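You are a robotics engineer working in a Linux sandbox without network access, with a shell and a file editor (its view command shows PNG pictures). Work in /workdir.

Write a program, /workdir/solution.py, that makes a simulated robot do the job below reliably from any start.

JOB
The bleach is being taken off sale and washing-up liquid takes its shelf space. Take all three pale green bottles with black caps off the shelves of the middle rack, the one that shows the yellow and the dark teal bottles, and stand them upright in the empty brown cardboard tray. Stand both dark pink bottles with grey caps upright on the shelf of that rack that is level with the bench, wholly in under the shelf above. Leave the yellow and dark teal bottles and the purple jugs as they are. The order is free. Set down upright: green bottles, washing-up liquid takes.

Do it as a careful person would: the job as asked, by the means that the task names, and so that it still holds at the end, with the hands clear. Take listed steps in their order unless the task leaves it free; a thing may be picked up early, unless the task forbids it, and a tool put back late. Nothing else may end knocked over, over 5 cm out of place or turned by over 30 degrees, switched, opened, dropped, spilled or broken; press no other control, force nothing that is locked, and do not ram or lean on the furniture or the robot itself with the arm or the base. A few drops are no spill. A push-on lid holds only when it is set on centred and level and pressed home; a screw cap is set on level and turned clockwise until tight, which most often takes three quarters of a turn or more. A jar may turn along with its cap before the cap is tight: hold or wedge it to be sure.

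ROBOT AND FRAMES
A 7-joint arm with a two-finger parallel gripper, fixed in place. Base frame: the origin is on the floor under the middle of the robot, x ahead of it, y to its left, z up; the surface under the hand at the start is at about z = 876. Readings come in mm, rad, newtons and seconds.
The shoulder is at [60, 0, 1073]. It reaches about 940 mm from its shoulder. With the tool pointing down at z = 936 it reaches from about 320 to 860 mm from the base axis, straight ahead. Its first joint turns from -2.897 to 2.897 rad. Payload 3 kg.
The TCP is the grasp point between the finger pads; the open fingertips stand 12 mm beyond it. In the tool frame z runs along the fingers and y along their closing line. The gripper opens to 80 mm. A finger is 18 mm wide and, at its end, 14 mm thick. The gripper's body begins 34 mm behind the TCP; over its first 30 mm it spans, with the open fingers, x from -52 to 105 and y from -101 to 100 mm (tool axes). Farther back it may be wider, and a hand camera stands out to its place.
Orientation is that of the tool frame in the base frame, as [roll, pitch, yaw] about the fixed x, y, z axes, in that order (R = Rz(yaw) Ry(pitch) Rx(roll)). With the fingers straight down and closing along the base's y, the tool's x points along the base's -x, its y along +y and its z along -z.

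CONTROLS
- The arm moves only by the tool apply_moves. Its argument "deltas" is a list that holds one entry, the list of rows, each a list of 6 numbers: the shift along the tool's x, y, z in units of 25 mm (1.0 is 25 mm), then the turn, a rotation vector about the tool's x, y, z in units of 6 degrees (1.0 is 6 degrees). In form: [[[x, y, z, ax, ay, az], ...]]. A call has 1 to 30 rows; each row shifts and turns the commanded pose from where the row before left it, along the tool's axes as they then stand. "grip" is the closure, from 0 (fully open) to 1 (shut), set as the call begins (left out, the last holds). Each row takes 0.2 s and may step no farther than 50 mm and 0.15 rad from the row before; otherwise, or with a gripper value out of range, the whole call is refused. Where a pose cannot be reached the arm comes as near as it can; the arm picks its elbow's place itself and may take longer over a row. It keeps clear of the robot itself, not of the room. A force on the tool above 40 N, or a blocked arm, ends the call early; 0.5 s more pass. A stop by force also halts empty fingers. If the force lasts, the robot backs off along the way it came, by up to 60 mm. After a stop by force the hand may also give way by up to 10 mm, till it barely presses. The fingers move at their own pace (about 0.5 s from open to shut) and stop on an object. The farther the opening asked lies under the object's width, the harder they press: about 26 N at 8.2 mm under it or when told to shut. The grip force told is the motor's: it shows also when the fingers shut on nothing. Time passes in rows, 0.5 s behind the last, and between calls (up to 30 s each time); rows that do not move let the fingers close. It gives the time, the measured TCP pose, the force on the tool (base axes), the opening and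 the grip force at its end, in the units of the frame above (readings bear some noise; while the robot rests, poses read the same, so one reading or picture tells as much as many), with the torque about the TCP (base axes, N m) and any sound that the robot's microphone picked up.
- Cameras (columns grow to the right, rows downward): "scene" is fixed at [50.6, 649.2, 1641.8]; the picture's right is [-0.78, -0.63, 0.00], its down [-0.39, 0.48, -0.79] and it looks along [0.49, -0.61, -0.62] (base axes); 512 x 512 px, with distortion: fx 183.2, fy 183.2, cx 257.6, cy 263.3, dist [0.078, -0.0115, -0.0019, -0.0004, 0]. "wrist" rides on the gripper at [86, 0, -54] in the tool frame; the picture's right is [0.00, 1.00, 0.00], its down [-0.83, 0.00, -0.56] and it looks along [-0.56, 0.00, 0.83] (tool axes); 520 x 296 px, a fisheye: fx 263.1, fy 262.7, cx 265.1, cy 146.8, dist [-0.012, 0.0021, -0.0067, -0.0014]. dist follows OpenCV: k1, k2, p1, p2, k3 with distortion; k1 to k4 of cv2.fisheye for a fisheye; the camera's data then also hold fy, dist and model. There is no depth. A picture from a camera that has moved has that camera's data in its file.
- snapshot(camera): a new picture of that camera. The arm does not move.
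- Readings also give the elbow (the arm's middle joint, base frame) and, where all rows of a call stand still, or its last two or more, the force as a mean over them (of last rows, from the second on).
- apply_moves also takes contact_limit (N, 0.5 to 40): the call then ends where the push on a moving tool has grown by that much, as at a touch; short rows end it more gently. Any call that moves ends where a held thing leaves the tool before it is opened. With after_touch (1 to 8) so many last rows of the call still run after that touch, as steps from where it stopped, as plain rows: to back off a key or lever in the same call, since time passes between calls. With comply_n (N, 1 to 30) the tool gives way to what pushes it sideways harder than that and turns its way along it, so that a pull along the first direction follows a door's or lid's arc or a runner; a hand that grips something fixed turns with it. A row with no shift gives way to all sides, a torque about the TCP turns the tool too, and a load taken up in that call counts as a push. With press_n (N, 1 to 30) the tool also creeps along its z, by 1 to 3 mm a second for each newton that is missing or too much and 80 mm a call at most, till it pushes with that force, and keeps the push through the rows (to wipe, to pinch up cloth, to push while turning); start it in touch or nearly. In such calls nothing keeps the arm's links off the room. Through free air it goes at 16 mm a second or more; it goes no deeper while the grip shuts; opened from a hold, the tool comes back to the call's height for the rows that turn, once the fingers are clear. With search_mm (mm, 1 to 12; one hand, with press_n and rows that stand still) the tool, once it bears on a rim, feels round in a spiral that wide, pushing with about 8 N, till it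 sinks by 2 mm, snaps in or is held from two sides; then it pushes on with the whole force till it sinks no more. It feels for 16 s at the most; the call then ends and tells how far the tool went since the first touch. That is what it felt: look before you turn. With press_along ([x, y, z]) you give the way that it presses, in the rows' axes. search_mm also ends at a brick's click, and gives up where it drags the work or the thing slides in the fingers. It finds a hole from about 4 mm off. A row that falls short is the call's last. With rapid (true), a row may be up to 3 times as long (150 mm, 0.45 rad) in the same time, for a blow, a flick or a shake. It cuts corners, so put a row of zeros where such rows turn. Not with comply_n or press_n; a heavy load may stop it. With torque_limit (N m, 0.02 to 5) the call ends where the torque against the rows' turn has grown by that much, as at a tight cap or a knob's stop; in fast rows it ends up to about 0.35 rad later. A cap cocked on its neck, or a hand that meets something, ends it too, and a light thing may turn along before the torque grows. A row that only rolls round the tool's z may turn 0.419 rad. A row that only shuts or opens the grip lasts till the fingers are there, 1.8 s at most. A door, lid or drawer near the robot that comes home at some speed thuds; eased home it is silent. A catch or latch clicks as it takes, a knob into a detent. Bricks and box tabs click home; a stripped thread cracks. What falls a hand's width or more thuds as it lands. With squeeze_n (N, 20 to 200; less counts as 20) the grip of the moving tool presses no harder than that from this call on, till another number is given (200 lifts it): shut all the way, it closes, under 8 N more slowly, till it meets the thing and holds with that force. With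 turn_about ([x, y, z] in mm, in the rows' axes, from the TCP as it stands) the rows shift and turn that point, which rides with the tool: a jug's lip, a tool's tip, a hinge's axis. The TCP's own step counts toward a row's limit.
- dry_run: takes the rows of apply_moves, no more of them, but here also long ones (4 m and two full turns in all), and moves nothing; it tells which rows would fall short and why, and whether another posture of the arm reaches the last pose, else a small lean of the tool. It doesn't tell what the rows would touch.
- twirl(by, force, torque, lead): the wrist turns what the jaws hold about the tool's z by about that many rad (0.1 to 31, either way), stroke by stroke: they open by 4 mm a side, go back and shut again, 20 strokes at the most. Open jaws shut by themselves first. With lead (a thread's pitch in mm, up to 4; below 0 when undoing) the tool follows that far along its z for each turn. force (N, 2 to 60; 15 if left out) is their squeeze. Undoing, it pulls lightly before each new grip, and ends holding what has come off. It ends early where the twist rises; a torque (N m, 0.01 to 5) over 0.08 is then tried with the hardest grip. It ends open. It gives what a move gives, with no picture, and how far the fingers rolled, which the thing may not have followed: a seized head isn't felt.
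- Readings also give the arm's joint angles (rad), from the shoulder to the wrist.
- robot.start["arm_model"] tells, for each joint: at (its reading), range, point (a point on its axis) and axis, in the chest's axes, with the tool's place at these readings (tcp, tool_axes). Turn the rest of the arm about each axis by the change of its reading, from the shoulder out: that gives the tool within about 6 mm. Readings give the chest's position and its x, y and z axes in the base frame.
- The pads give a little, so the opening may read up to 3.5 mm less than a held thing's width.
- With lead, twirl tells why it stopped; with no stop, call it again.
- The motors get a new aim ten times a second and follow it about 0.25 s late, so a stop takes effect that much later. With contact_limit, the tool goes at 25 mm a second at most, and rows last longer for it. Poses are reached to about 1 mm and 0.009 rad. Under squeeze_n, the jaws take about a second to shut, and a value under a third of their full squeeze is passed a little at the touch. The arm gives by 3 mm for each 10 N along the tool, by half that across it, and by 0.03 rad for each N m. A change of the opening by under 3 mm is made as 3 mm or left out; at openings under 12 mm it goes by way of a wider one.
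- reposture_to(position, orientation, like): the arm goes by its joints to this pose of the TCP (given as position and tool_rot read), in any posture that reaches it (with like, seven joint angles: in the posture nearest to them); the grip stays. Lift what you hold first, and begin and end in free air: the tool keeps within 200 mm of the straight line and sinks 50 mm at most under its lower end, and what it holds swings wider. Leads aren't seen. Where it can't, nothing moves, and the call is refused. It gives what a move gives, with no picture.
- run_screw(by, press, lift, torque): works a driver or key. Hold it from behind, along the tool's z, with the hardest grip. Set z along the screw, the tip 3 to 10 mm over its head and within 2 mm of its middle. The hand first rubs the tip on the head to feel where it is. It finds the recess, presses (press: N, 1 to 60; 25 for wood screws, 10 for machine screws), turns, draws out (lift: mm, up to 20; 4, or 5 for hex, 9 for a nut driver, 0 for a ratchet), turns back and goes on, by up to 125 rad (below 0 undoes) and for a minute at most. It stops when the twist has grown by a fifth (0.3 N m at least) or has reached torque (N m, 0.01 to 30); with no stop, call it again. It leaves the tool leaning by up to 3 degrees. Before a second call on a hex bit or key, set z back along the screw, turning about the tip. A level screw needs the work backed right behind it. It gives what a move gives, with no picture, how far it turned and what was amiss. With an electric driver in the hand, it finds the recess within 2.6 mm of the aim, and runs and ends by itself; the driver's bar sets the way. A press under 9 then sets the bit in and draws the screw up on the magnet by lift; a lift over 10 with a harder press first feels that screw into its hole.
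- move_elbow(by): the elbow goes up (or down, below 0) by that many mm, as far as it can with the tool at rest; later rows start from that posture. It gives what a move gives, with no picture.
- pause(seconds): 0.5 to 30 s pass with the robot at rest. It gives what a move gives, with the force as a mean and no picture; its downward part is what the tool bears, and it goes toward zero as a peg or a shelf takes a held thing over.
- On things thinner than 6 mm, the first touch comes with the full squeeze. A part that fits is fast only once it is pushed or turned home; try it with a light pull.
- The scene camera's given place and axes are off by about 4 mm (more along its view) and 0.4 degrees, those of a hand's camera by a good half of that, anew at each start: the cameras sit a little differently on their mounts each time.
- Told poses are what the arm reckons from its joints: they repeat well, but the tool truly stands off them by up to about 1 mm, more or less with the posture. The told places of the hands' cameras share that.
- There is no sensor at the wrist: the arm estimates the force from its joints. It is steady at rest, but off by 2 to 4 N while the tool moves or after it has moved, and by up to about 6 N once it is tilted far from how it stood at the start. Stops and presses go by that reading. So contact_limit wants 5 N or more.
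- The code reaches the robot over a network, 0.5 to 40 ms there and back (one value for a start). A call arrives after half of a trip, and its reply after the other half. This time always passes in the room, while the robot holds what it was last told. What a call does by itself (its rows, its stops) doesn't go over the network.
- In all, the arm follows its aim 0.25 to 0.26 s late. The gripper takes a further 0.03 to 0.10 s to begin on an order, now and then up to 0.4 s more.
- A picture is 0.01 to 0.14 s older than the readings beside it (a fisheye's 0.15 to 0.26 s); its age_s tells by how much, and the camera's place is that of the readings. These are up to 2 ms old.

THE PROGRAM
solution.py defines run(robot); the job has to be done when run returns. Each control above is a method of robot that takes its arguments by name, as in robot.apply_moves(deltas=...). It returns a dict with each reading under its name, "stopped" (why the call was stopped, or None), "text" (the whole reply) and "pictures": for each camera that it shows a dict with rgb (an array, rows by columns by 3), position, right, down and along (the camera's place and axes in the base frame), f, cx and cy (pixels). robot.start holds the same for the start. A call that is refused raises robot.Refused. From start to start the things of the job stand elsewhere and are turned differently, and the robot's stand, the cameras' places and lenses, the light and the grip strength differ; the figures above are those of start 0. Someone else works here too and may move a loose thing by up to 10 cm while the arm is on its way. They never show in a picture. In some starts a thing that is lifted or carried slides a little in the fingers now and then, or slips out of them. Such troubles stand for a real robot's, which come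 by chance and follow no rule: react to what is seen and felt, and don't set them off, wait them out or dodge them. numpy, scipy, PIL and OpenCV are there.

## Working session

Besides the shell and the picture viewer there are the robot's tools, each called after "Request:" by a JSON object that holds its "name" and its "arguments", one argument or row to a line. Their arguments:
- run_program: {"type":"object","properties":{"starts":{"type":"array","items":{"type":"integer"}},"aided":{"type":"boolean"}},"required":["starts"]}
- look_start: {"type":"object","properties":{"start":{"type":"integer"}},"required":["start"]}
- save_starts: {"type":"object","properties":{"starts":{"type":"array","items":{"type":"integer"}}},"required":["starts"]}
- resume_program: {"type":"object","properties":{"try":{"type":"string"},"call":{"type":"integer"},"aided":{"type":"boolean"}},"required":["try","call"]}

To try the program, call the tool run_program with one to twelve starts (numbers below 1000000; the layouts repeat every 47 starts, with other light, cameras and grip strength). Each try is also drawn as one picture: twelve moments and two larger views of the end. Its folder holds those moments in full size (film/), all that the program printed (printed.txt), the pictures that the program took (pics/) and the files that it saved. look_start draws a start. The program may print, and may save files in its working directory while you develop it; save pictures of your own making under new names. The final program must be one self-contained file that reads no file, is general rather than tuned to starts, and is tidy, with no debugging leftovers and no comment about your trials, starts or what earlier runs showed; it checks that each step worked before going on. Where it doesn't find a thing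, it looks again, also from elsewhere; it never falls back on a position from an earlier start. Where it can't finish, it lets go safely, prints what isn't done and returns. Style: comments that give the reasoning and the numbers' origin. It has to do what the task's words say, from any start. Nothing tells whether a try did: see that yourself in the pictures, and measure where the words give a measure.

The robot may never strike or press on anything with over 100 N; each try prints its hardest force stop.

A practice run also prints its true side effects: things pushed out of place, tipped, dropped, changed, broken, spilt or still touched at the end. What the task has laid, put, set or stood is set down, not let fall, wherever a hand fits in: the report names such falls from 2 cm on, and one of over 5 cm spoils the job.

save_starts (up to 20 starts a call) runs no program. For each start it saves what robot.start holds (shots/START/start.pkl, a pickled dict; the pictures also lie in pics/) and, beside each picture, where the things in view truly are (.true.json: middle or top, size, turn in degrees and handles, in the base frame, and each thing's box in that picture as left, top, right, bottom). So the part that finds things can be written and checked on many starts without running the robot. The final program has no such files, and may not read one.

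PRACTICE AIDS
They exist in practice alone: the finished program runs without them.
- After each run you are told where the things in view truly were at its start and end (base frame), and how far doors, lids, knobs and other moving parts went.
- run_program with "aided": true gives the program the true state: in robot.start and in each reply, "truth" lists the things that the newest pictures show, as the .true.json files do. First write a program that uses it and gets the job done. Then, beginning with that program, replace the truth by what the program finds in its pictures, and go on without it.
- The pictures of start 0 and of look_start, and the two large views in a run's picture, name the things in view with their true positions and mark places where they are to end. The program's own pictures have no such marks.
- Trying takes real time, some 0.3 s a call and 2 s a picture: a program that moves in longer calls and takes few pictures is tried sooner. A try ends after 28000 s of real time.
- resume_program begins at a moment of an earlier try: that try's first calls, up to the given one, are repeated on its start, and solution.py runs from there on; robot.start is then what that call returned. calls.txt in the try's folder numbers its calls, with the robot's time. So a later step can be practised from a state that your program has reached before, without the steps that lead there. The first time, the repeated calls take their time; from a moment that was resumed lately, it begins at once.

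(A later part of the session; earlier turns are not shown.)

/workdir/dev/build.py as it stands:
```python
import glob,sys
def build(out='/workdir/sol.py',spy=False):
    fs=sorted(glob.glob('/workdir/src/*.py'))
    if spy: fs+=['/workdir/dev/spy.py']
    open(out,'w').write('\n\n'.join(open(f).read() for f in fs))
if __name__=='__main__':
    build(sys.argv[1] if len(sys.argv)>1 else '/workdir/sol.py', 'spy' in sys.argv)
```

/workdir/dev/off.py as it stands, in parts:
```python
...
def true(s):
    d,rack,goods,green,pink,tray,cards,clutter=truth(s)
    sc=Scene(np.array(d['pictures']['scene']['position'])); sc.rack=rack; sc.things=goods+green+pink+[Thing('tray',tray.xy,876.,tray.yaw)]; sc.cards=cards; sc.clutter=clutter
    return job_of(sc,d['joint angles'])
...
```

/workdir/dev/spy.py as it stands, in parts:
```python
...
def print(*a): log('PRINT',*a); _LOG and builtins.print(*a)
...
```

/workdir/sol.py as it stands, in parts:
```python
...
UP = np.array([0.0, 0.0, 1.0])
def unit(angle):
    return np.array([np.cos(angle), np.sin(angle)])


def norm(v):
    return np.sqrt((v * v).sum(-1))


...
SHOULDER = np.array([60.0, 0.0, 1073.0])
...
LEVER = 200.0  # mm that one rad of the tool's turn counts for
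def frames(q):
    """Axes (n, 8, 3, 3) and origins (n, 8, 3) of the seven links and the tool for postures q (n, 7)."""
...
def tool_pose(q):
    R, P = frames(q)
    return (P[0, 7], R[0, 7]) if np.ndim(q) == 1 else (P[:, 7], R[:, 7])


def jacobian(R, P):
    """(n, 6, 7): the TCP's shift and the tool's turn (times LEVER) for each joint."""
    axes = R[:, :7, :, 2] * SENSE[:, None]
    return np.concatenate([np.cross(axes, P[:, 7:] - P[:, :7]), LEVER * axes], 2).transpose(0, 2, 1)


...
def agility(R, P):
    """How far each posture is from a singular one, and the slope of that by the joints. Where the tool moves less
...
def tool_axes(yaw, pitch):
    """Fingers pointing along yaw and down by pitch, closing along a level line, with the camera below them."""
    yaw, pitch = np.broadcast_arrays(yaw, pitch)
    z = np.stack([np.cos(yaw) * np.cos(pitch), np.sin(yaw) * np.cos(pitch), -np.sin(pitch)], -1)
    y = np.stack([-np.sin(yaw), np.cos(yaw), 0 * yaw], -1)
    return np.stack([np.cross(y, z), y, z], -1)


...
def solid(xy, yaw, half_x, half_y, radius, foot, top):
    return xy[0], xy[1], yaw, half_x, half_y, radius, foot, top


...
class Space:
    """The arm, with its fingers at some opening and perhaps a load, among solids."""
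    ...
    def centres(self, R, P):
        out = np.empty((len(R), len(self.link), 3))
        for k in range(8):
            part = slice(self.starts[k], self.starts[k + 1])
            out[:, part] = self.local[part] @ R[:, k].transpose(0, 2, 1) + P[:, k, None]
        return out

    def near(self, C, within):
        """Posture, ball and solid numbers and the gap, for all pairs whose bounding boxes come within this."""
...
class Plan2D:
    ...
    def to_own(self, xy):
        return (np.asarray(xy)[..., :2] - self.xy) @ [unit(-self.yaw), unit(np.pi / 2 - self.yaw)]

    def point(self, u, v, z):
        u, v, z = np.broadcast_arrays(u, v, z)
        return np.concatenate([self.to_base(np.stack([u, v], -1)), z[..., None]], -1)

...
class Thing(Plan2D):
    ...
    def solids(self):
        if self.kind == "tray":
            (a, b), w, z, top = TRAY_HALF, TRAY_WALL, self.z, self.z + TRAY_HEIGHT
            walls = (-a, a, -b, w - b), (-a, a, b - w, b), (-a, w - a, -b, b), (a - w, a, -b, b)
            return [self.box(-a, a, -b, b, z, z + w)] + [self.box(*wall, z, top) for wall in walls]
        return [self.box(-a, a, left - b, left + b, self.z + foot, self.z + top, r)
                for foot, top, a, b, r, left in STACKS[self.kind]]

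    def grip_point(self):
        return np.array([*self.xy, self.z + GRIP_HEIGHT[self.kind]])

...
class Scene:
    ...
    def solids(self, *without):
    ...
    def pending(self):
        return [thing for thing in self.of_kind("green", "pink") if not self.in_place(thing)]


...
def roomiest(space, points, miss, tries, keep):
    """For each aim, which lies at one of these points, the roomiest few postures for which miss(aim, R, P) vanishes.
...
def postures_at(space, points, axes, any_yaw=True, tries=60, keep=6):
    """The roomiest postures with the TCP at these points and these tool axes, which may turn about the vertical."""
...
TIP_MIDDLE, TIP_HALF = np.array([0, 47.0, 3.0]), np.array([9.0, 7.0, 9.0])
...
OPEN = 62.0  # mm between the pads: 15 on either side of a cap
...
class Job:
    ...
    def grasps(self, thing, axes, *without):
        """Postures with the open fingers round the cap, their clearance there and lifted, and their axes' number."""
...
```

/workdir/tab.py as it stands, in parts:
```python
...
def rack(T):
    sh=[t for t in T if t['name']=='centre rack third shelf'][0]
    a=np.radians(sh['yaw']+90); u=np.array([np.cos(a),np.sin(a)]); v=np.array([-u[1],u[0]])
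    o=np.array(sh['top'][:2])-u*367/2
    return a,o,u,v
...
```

View /workdir/runs/040_start902088/film.png

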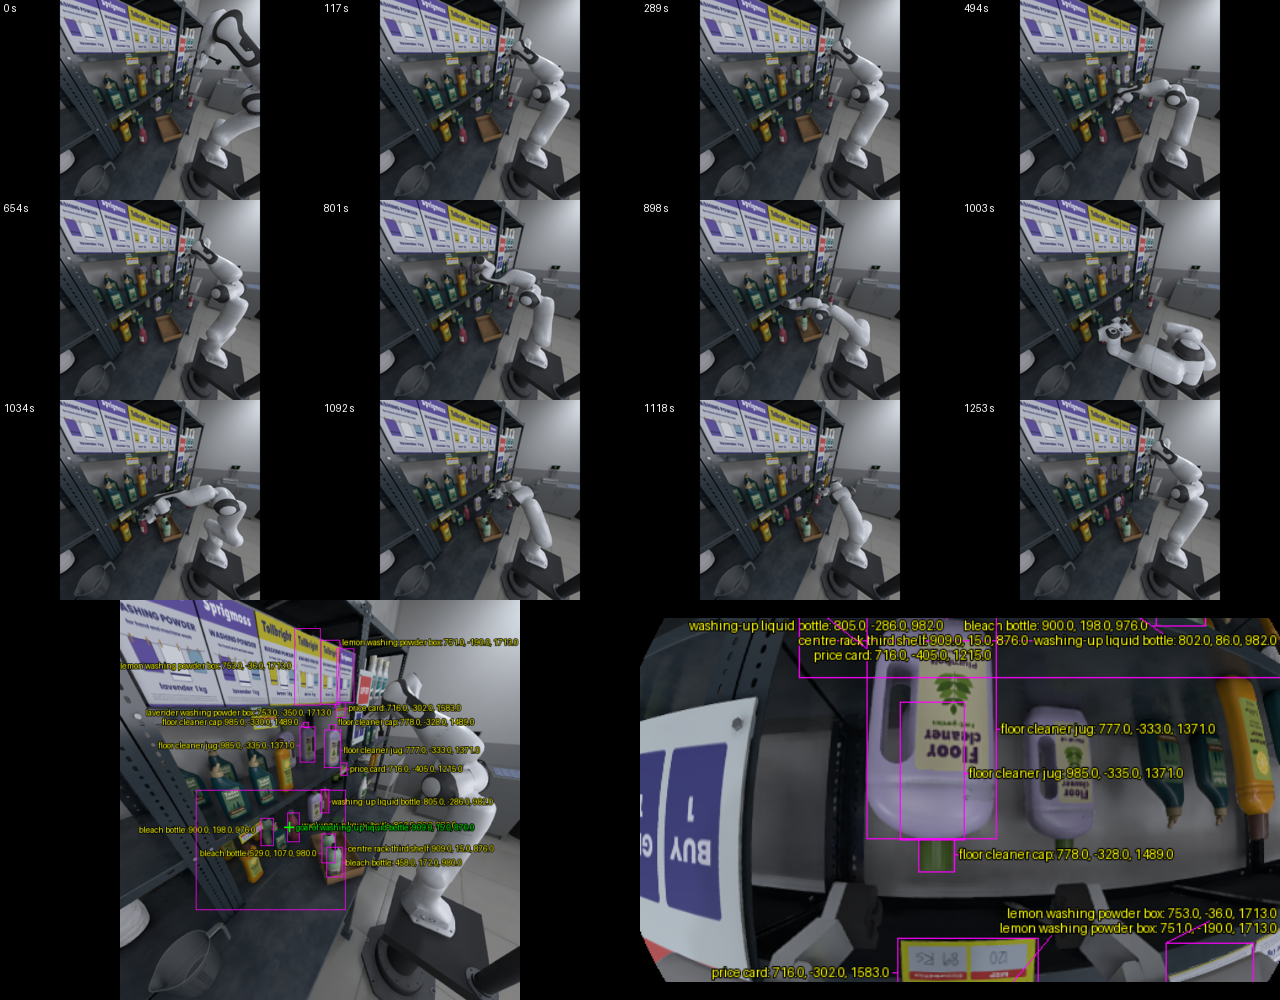

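```bash
cd /workdir && export OMP_NUM_THREADS=1 && cat dev/truthworld.py | head -60; cat > /tmp/t4.py <<'EOF'
import sys; sys.path[:0]=['/workdir','/workdir/dev']
from off import *
for L in (17,27,28,40):
    j=true(L); sc=j.scene
    print(L,'shoulder',sc.rack.to_own(SHOULDER),'yaw',np.degrees(sc.rack.yaw),'cards',sc.cards)
    for t in sc.things:
        if t.z<1000 or t.kind=='green': print('  ',t.kind,sc.rack.to_own(t.xy).round(),t.z,round(np.degrees(t.yaw-sc.rack.yaw)), norm(t.grip_point()-SHOULDER).round() if t.kind=='green' else '')
EOF
python3 /tmp/t4.py
```

```text
import sys; sys.path.insert(0,'/workdir'); 
from sol import *
import tab
GOODS=[('purple',71.5,-167,876,-8),('teal',77.5,183,876,-6),('yellow',50,386,876,4),('yellow',263,192,876,0),('yellow',263,366,876,0),
('purple',52.5,-348,1250,-8),('purple',259,-350,1250,-4),('purple',266,-142,1250,0),('yellow',56,102,1250,2),('teal',46.5,239,1250,-3),('teal',56,369,1250,-4),('teal',262,80,1250,0),('teal',262,230,1250,0),('teal',262,380,1250,0)]
def truth(s):
    d,T=tab.load(s)
    if s==25: a=np.pi/4; u=unit(a); v=unit(a+np.pi/2); o=np.array([399,635])-56*u-102*v
    else: a,o,u,v=tab.rack(T)
    rack=Plan2D(o-7.5*u,a)
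    goods=[Thing(k,o+a_*u+b*v,z,a+np.radians(y)) for k,a_,b,z,y in GOODS]
    green=[Thing('green',t['centre'][:2],t['foot_top_z'][0]) for t in T if t['name']=='bleach bottle']
    pink=[Thing('pink',t['centre'][:2],876.) for t in T if t['name']=='washing-up liquid bottle']
    t=[t for t in T if t['name']=='tray'][0]; tray=Plan2D(t['top'][:2],np.radians(t['yaw']))
    cards=[(-470,-368,1250),(322,426,1250),(-368,-266,1613),(165,267,1613)]
    clutter=[rack.box(-112,-52,-742,-628,876,1146),rack.box(-95,-20,-215,-125,876,908),rack.box(-160,-30,540,700,876,1010),rack.box(-250,-20,800,1000,876,1050)]
    return d,rack,goods,green,pink,tray,cards,clutter
17 shoulder [-658.  -15.] yaw 0.0 cards [(-470, -368, 1250), (322, 426, 1250), (-368, -266, 1613), (165, 267, 1613)]
   purple [  79. -167.] 876 -8 
   teal [ 85. 183.] 876 -6 
   yellow [ 58. 386.] 876 4 
   yellow [270. 192.] 876 0 
   yellow [270. 366.] 876 0 
   green [ 180. -179.] 876.0 0 854.0
   green [182. 183.] 876.0 0 863.0
   green [ 111. -221.] 1250.0 0 880.0
   pink [-300. -492.] 876.0 0 
   pink [-96. 322.] 876.0 0 
   tray [-213.   58.] 876.0 141 
27 shoulder [-675.2  -57.3] yaw 45.0 cards [(-470, -368, 1250), (322, 426, 1250), (-368, -266, 1613), (165, 267, 1613)]
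   purple [  79. -167.] 876 -8 
   teal [ 85. 183.] 876 -6 
   yellow [ 57. 386.] 876 4 
   yellow [271. 192.] 876 0 
   yellow [271. 366.] 876 0 
   green [ 303. -412.] 876.0 -45 1040.0
   green [148.  23.] 876.0 -45 827.0
   green [170. -27.] 1250.0 -45 925.0
   pink [ -84. -572.] 876.0 -45 
   pink [-73. 285.] 876.0 -45 
   tray [-191.   25.] 876.0 108 
28 shoulder [-625.   -56.6] yaw 45.0 cards [(-470, -368, 1250), (322, 426, 1250), (-368, -266, 1613), (165, 267, 1613)]
   purple [  79. -167.] 876 -8 
   teal [ 85. 183.] 876 -6 
   yellow [ 58. 386.] 876 4 
   yellow [271. 192.] 876 0 
   yellow [271. 366.] 876 0 
   green [ 328. -427.] 876.0 -45 1023.0
   green [235.  88.] 876.0 -45 872.0
   green [ 117. -186.] 1250.0 -45 841.0
   pink [-259. -523.] 876.0 -45 
   pink [-37. 378.] 876.0 -45 
   tray [-175.   21.] 876.0 -223 
40 shoulder [-675.2 -106.8] yaw 45.0 cards [(-470, -368, 1250), (322, 426, 1250), (-368, -266, 1613), (165, 267, 1613)]
   purple [  79. -167.] 876 -8 
   teal [ 85. 183.] 876 -6 
   yellow [ 58. 386.] 876 4 
   yellow [271. 192.] 876 0 
   yellow [271. 366.] 876 0 
   green [ 332. -337.] 876.0 -45 1034.0
   green [181.  85.] 876.0 -45 877.0
   green [ 168. -358.] 1250.0 -45 957.0
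   pink [ -64. -383.] 876.0 -45 
   pink [-361.  151.] 876.0 -45 
   tray [-196.   11.] 876.0 91 
```

```bash
cd /workdir && export OMP_NUM_THREADS=1 && cat > /tmp/t5.py <<'EOF'
import sys; sys.path[:0]=['/workdir','/workdir/dev']
from off import *
j=true(17); sc=j.scene
th=[t for t in sc.things if t.kind=='green' and abs(sc.rack.to_own(t.xy)[1]-183)<5][0]
sp=Space(sc.solids(*sc.pending()),OPEN)
us=np.arange(152,213,15); vs=np.arange(123,344,20)
axes=tool_axes(0.0,np.radians([0,4,10,16,22,29,37]))
print('v   ',vs)
for u in us:
    row=[]
    for v in vs:
        p=sc.rack.point(u,v,876+198+7.5)
        q,gap,aim=postures_at(sp,p,axes,tries=40)
        if len(q)==0: row.append('   --    '); continue
        k=gap.argmax(); R=tool_pose(q[k])[1]
        row.append('%3.0f/%2.0f/%3.0f'%(gap[k],-np.degrees(np.arcsin(R[2,2])),np.degrees(np.arctan2(R[1,2],R[0,2])-sc.rack.yaw)))
    print(u,*row,flush=True)
EOF
python3 /tmp/t5.py
```

```text
v    [123 143 163 183 203 223 243 263 283 303 323 343]
152  34/10/ 50  20/10/ 56   8/16/ 63   2/-0/ 89  -5/-0/ 86  -5/29/-15  -5/29/ -6  -5/29/  5  -2/29/ 12  -4/22/ 34  -7/22/ 50  -7/22/ 69
167  29/10/ 50  19/10/ 55  10/16/ 61   6/-0/ 85   1/-0/ 81 -11/22/ 64  -9/29/ -7  -6/22/  3  -6/22/ 14  -1/22/ 27  -7/22/ 68  -7/22/ 66
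182  24/10/ 49  15/16/ 55   7/10/ 63   6/-0/ 80  -1/-0/ 80  -7/22/-15  -6/22/ -8  -6/22/  2  -2/22/ 14   3/22/ 23  -3/16/ 32  -7/22/ 58
197  23/10/ 47  14/16/ 53   6/ 4/ 61   3/-0/ 74  -7/22/ 39  -6/22/-14  -5/22/ -6  -1/22/  2   3/22/  9  -1/22/ 18  -1/16/ 28  -3/16/ 37
212  25/10/ 44  15/16/ 50   6/10/ 56  -4/16/ 59  -6/22/-18  -5/22/-12  -3/22/ -5  -3/22/  1  -0/16/  3   1/16/  7   2/10/  5  -0/16/ 33
```

```bash
cd /workdir && export OMP_NUM_THREADS=1 && cat > /tmp/t6.py <<'EOF'
import sys; sys.path[:0]=['/workdir','/workdir/dev']
from off import *
import sol
np.set_printoptions(precision=2)
j=true(17); sc=j.scene
th=[t for t in sc.things if t.kind=='green' and abs(sc.rack.to_own(t.xy)[1]-183)<5][0]
HB,FB=list(sol.HAND_BALLS),list(sol.FINGER_BALLS)
for short in (0,3,5):
    sol.TOOL_LENGTH=207.+short
    sol.HAND_BALLS=[(x,y,z-short,r) for x,y,z,r in HB]; sol.FINGER_BALLS=[(y,z-short,r) for y,z,r in FB]
    ps=[-6,-3,0,2,4,7,10]
    axes=tool_axes(0.0,np.radians(ps))
    q,gap,aim=j.grasps(th,axes,*sc.pending())
    for k,p in enumerate(ps):
        i=np.flatnonzero(aim==k)
        if len(i)==0: continue
        i=i[gap[i].argmax()]; R=tool_pose(q[i])[1]
        sp=Space(sc.solids(*sc.pending()),OPEN); C=sp.centres(*frames(q[i])); n,b,s,d=sp.near(C,20); o=np.argsort(d)[:3]
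        print(short,p,'gap %.1f own %.1f yaw %.0f'%(gap[i],Space(th.solids(),OPEN).gap(q[i])[0],np.degrees(np.arctan2(R[1,2],R[0,2]))),q[i],[(int(sp.link[b[m]]),sp.local[b[m]].astype(int).tolist(),sc.rack.to_own(sp.solids[s[m],:2]).astype(int).tolist(),round(float(d[m]),1)) for m in o],'ag %.0f'%agility(*frames(q[i]))[0][0])
EOF
python3 /tmp/t6.py
```

```text
0 -6 gap 8.4 own -11.5 yaw 80 [-0.24  1.54  1.37  0.46  0.33  1.2  -1.68] [(5, [88, 43, 0], [78, -167], 10.3), (7, [8, 89, -46], [86, 201], 10.6), (7, [0, 78, -56], [86, 201], 14.3)] ag 50
0 -3 gap 3.2 own -6.7 yaw 81 [-0.24  1.57  1.54  0.47  0.09  1.18 -1.61] [(5, [88, 43, 0], [78, -167], 9.7), (7, [8, 89, -46], [86, 201], 12.4), (7, [0, -42, -13], [270, 192], 14.6)] ag 49
0 0 gap -0.6 own -2.0 yaw 80 [-0.27  1.62  1.74  0.52 -0.19  1.16 -1.53] [(5, [88, 43, 0], [78, -167], 9.3), (4, [0, 82, 0], [191, 0], 12.8), (7, [8, 89, -46], [86, 201], 13.9)] ag 48
0 2 gap -31.4 own 0.8 yaw 34 [-0.15  1.6   1.99  0.34  2.42 -0.46  1.91] [(7, [0, 73, -84], [87, 203], -31.4), (7, [0, 78, -56], [87, 203], -29.9), (7, [0, 52, -56], [87, 203], -20.5)] ag 78
3 -6 gap 8.0 own -8.5 yaw 81 [-0.24  1.54  1.37  0.46  0.33  1.2  -1.67] [(5, [88, 43, 0], [78, -167], 8.0), (7, [8, 89, -49], [86, 201], 13.4), (7, [0, -42, -16], [270, 192], 15.6)] ag 50
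3 -3 gap 3.3 own -3.7 yaw 81 [-0.25  1.57  1.54  0.47  0.09  1.19 -1.61] [(5, [88, 43, 0], [78, -167], 7.3), (7, [8, 89, -49], [86, 201], 15.2), (5, [88, 43, 0], [78, -167], 15.5)] ag 49
3 0 gap -0.7 own 1.0 yaw 81 [-0.26  1.62  1.75  0.5  -0.2   1.18 -1.53] [(5, [88, 43, 0], [78, -167], 7.1), (4, [0, 82, 0], [191, 0], 12.8), (5, [88, 43, 0], [78, -167], 14.3)] ag 49
5 -6 gap 6.4 own -6.5 yaw 81 [-0.24  1.54  1.37  0.46  0.33  1.21 -1.67] [(5, [88, 43, 0], [78, -167], 6.4), (7, [8, 89, -51], [86, 201], 15.3), (7, [0, -42, -18], [270, 192], 16.3)] ag 50
5 -3 gap 3.4 own -1.7 yaw 81 [-0.25  1.57  1.53  0.47  0.1   1.2  -1.61] [(5, [88, 43, 0], [78, -167], 5.8), (5, [88, 43, 0], [78, -167], 13.9), (7, [0, -42, -18], [270, 192], 16.2)] ag 49
5 0 gap -0.2 own 3.0 yaw 71 [-0.54  1.62  1.64  1.06 -0.12  0.72 -1.52] [(5, [88, 43, 0], [78, -167], -0.2), (7, [8, 89, -51], [86, 201], 5.9), (5, [88, 43, 0], [78, -167], 6.7)] ag 44
5 2 gap -0.5 own 6.0 yaw 71 [-0.53  1.64  1.67  1.05 -0.22  0.74 -1.45] [(5, [88, 43, 0], [78, -167], 0.9), (5, [88, 43, 0], [78, -167], 6.5), (7, [8, 89, -51], [86, 201], 7.8)] ag 43
```

```bash
cd /workdir && export OMP_NUM_THREADS=1 && cat > /tmp/t7.py <<'EOF'
import sys; sys.path[:0]=['/workdir','/workdir/dev']
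from off import *
import sol
np.set_printoptions(precision=2)
j=true(17); sc=j.scene
th=[t for t in sc.things if t.kind=='green' and abs(sc.rack.to_own(t.xy)[1]-183)<5][0]
solids=sc.solids(*sc.pending()); foot=np.r_[th.xy,876.]
def stage(way,go,H,opening):
    at, point = foot + max(go, 0) * way, foot + H * UP + (go - 35) * way
    parts = [solid(at, 0, r, r, r, at[2] + low, at[2] + high) for low, high, r in ((0, H+35, 20), (H+35, 165, 31), (165, 216, 20))]
    def miss(finger, R, P):
        own = np.array([0,opening/2+7,3.]) * np.where(finger[:, None], [1, -1, 1], 1) + TIP_HALF * np.tanh(way @ R[:, 7] / 0.15)
        corner, J = R[:, 7] @ own[..., None], jacobian(R, P)
        return P[:, 7] + corner[..., 0] - point, J[:, :3] + np.cross(J[:, 3:], corner, axis=1) / LEVER
    return Space(solids + parts, opening), np.array([point, point]), miss
for H in (50,70):
  for a in (-15,-30,-45,-60,-75,-90,-120,-150):
    way=np.r_[unit(sc.rack.yaw+np.radians(a)),0]; out=[]
    for go in (-5,25):
        sp,pts,miss=stage(way,go,H,80)
        q,gap,f=roomiest(sp,pts,miss,400,6)
        if len(q)==0: out.append('--'); continue
        i=gap.argmax(); R=tool_pose(q[i])[1]
        C=sp.centres(*frames(q[i])); n,b,s,d=sp.near(C,20); o=np.argsort(d)[:2]
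        out.append('g%.0f yaw%.0f p%.0f %s'%(gap[i],np.degrees(np.arctan2(R[1,2],R[0,2])),-np.degrees(np.arcsin(R[2,2])),[(int(sp.link[b[m]]),sc.rack.to_own(sp.solids[s[m],:2]).astype(int).tolist()) for m in o]))
    print(H,a,*out,flush=True)
EOF
python3 /tmp/t7.py
```

```text
50 -15 g-13 yaw90 p59 [(7, [182, 183]), (7, [-18, 300])] g-1 yaw71 p59 [(7, [-18, 300]), (7, [206, 176])]
50 -30 g-47 yaw-1 p8 [(7, [-18, 300]), (7, [85, 183])] g-4 yaw65 p58 [(7, [-18, 300]), (7, [203, 170])]
50 -45 g-9 yaw-38 p59 [(7, [85, 183]), (7, [-18, 300])] g-9 yaw60 p56 [(7, [-18, 300]), (7, [199, 165])]
50 -60 g-12 yaw-28 p58 [(7, [85, 183]), (7, [-18, 300])] g-48 yaw-50 p27 [(7, [85, 183]), (7, [85, 183])]
50 -75 g-7 yaw-30 p46 [(7, [182, 183]), (7, [85, 191])] g-22 yaw65 p2 [(7, [85, 183]), (7, [85, 183])]
50 -90 g-3 yaw-19 p26 [(7, [85, 183]), (7, [85, 183])] g-29 yaw-32 p7 [(7, [85, 183]), (7, [85, 183])]
50 -120 g-3 yaw-18 p2 [(7, [182, 183]), (7, [85, 183])] g-14 yaw-30 p10 [(7, [85, 183]), (5, [57, 386])]
50 -150 g-8 yaw-25 p0 [(7, [182, 183]), (6, [85, 183])] --
70 -15 g-5 yaw92 p-11 [(7, [85, 183]), (7, [182, 183])] g4 yaw75 p49 [(7, [206, 176]), (7, [-18, 300])]
70 -30 g-12 yaw87 p-13 [(7, [85, 183]), (7, [182, 183])] g-1 yaw70 p48 [(7, [203, 170]), (7, [203, 170])]
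70 -45 g-7 yaw-37 p49 [(7, [85, 183]), (5, [57, 386])] g-4 yaw65 p46 [(7, [199, 165]), (7, [199, 165])]
70 -60 g-11 yaw-29 p50 [(7, [85, 183]), (5, [57, 386])] g-8 yaw61 p44 [(7, [194, 161]), (7, [194, 161])]
70 -75 g-5 yaw-32 p45 [(7, [182, 183]), (5, [-1, 374])] g-5 yaw-41 p38 [(5, [57, 386]), (7, [188, 158])]
70 -90 g-3 yaw-21 p30 [(7, [182, 183]), (7, [85, 183])] g-27 yaw-33 p6 [(7, [85, 183]), (7, [85, 191])]
70 -120 g-1 yaw-18 p-6 [(5, [57, 386]), (7, [85, 183])] g-25 yaw-32 p3 [(7, [85, 183]), (7, [85, 191])]
70 -150 g-5 yaw-24 p-6 [(6, [85, 183]), (7, [182, 183])] g-19 yaw-32 p10 [(7, [160, 170]), (5, [57, 386])]
```

```bash
cd /workdir && export OMP_NUM_THREADS=1 && cat > /tmp/t8.py <<'EOF'
import sys; sys.path[:0]=['/workdir','/workdir/dev']
from off import *
np.set_printoptions(precision=2)
j=true(17); sc=j.scene
sp=Space(sc.solids(*sc.pending()),OPEN)
ps=[4,10,16,22,29]
for h,roll in ((198,0),(202,0),(213,0),(221,0),(198,8),(202,8),(198,12),(202,12),(198,16),(202,20),(202,-10)):
    for flip in (0,180):
        axes=tool_axes(0.0,np.radians(ps))@Rot.from_euler('z',roll+flip,degrees=True).as_matrix()
        q,gap,aim=postures_at(sp,sc.rack.point(182,183,876+h),axes,tries=120)
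        out=[]
        for k,p in enumerate(ps):
            i=np.flatnonzero(aim==k)
            if len(i)==0: out.append('   --   '); continue
            i=i[gap[i].argmax()]; R=tool_pose(q[i])[1]
            out.append('%4.0f/%3.0f'%(gap[i],np.degrees(np.arctan2(R[1,2],R[0,2]))))
        print(h,roll,flip,*out,'leftup %.2f'%(axes[0][2,1]*(1 if not flip else -1)),flush=True)
EOF
python3 /tmp/t8.py
```

```text
198 0 0    5/ 79    --       --       --     -21/ 23 leftup 0.00
198 0 180    5/ 79    --       --       --     -13/ 14 leftup -0.00
202 0 0    --       --       --       --     -23/ 23 leftup 0.00
202 0 180  -31/ 34    --       --       --     -14/ 14 leftup -0.00
213 0 0    --       --       --     -13/ 33    --    leftup 0.00
213 0 180    --       --       --      -0/ 19    --    leftup -0.00
221 0 0    --      -6/ 62   -1/ 57  -13/ 27    --    leftup 0.00
221 0 180    --     -15/-29   -3/ 43   -5/ 17    --    leftup -0.00
198 8 0    5/ 79    --     -28/-39    --     -30/ 22 leftup 0.14
198 8 180    5/ 79    --       --       --     -16/ 19 leftup 0.14
202 8 0    --       --      -5/ 66   -4/ 62  -26/ 22 leftup 0.14
202 8 180    --       --       --      -5/ 50    --    leftup 0.14
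198 12 0    5/ 79    --       --      -2/ 63  -22/-25 leftup 0.21
198 12 180    4/ 79    --       --      -4/ 52  -17/ 20 leftup 0.21
202 12 0    --       --      -1/ 66   -3/ 60  -25/ 25 leftup 0.21
202 12 180    3/ 78    --      -4/ 50   -2/ 31  -20/  8 leftup 0.21
198 16 0    5/ 79    --       1/ 67    0/ 62  -21/-24 leftup 0.27
198 16 180    4/ 79    --      -3/ 52    0/ 51  -18/ 22 leftup 0.27
202 20 0    5/ 75    --       2/ 66   -3/ 62  -22/-22 leftup 0.34
202 20 180  -12/ 35    0/ 49    4/ 49   -3/ 51  -20/  2 leftup 0.34
202 -10 0    --     -32/ 32    --     -33/-25  -17/ 14 leftup -0.17
202 -10 180    --     -32/ 32    --     -22/-52  -11/  8 leftup -0.17
```

```bash
cd /workdir && python3 dev/build.py solution.py && cp solution.py dev/solution_v4.py && python3 -m py_compile solution.py && awk 'length>120' solution.py | wc -l && grep -n -i -E "open\(|pickle|truth|trial|layout|debug|spy" solution.py; diff dev/solution_v3.py solution.py; python3 -c "
import random; r=random.SystemRandom(); print([r.randrange(1000,1000000) for _ in range(12)])"
```

```text
0
184c184,185
<         self.reach[(self.link == 0) & (self.local[:, 2] < -100)] = -1e4  # the arm's foot meets nothing new
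---
>         # The arm's foot meets nothing new, and no posture could take it farther from anything.
>         self.reach[(self.link == 0) & (self.local[:, 2] < 0)] = -1e4
1148c1149,1150
<         """Give the thing the place within 120 mm of its old one that fits well, if there is one."""
---
>         """Give the thing the place within 120 mm of its old one that fits well, if there is one. It cannot be where
>         the arm is, though."""
1151c1153,1154
<         if share > 0.6:
---
>         there = Space(Thing(thing.kind, pose[:2], thing.z, pose[2]).solids(), self.arm.width)
>         if share > 0.6 and there.gap(self.arm.q)[0] > -10:
1404a1408,1409
>             if not eyes.pictures:
>                 raise Trouble("the arm found no way to a view of the bench")
[434937, 468358, 261745, 295280, 625701, 406382, 122387, 461247, 135398, 860321, 49023, 747185]
```

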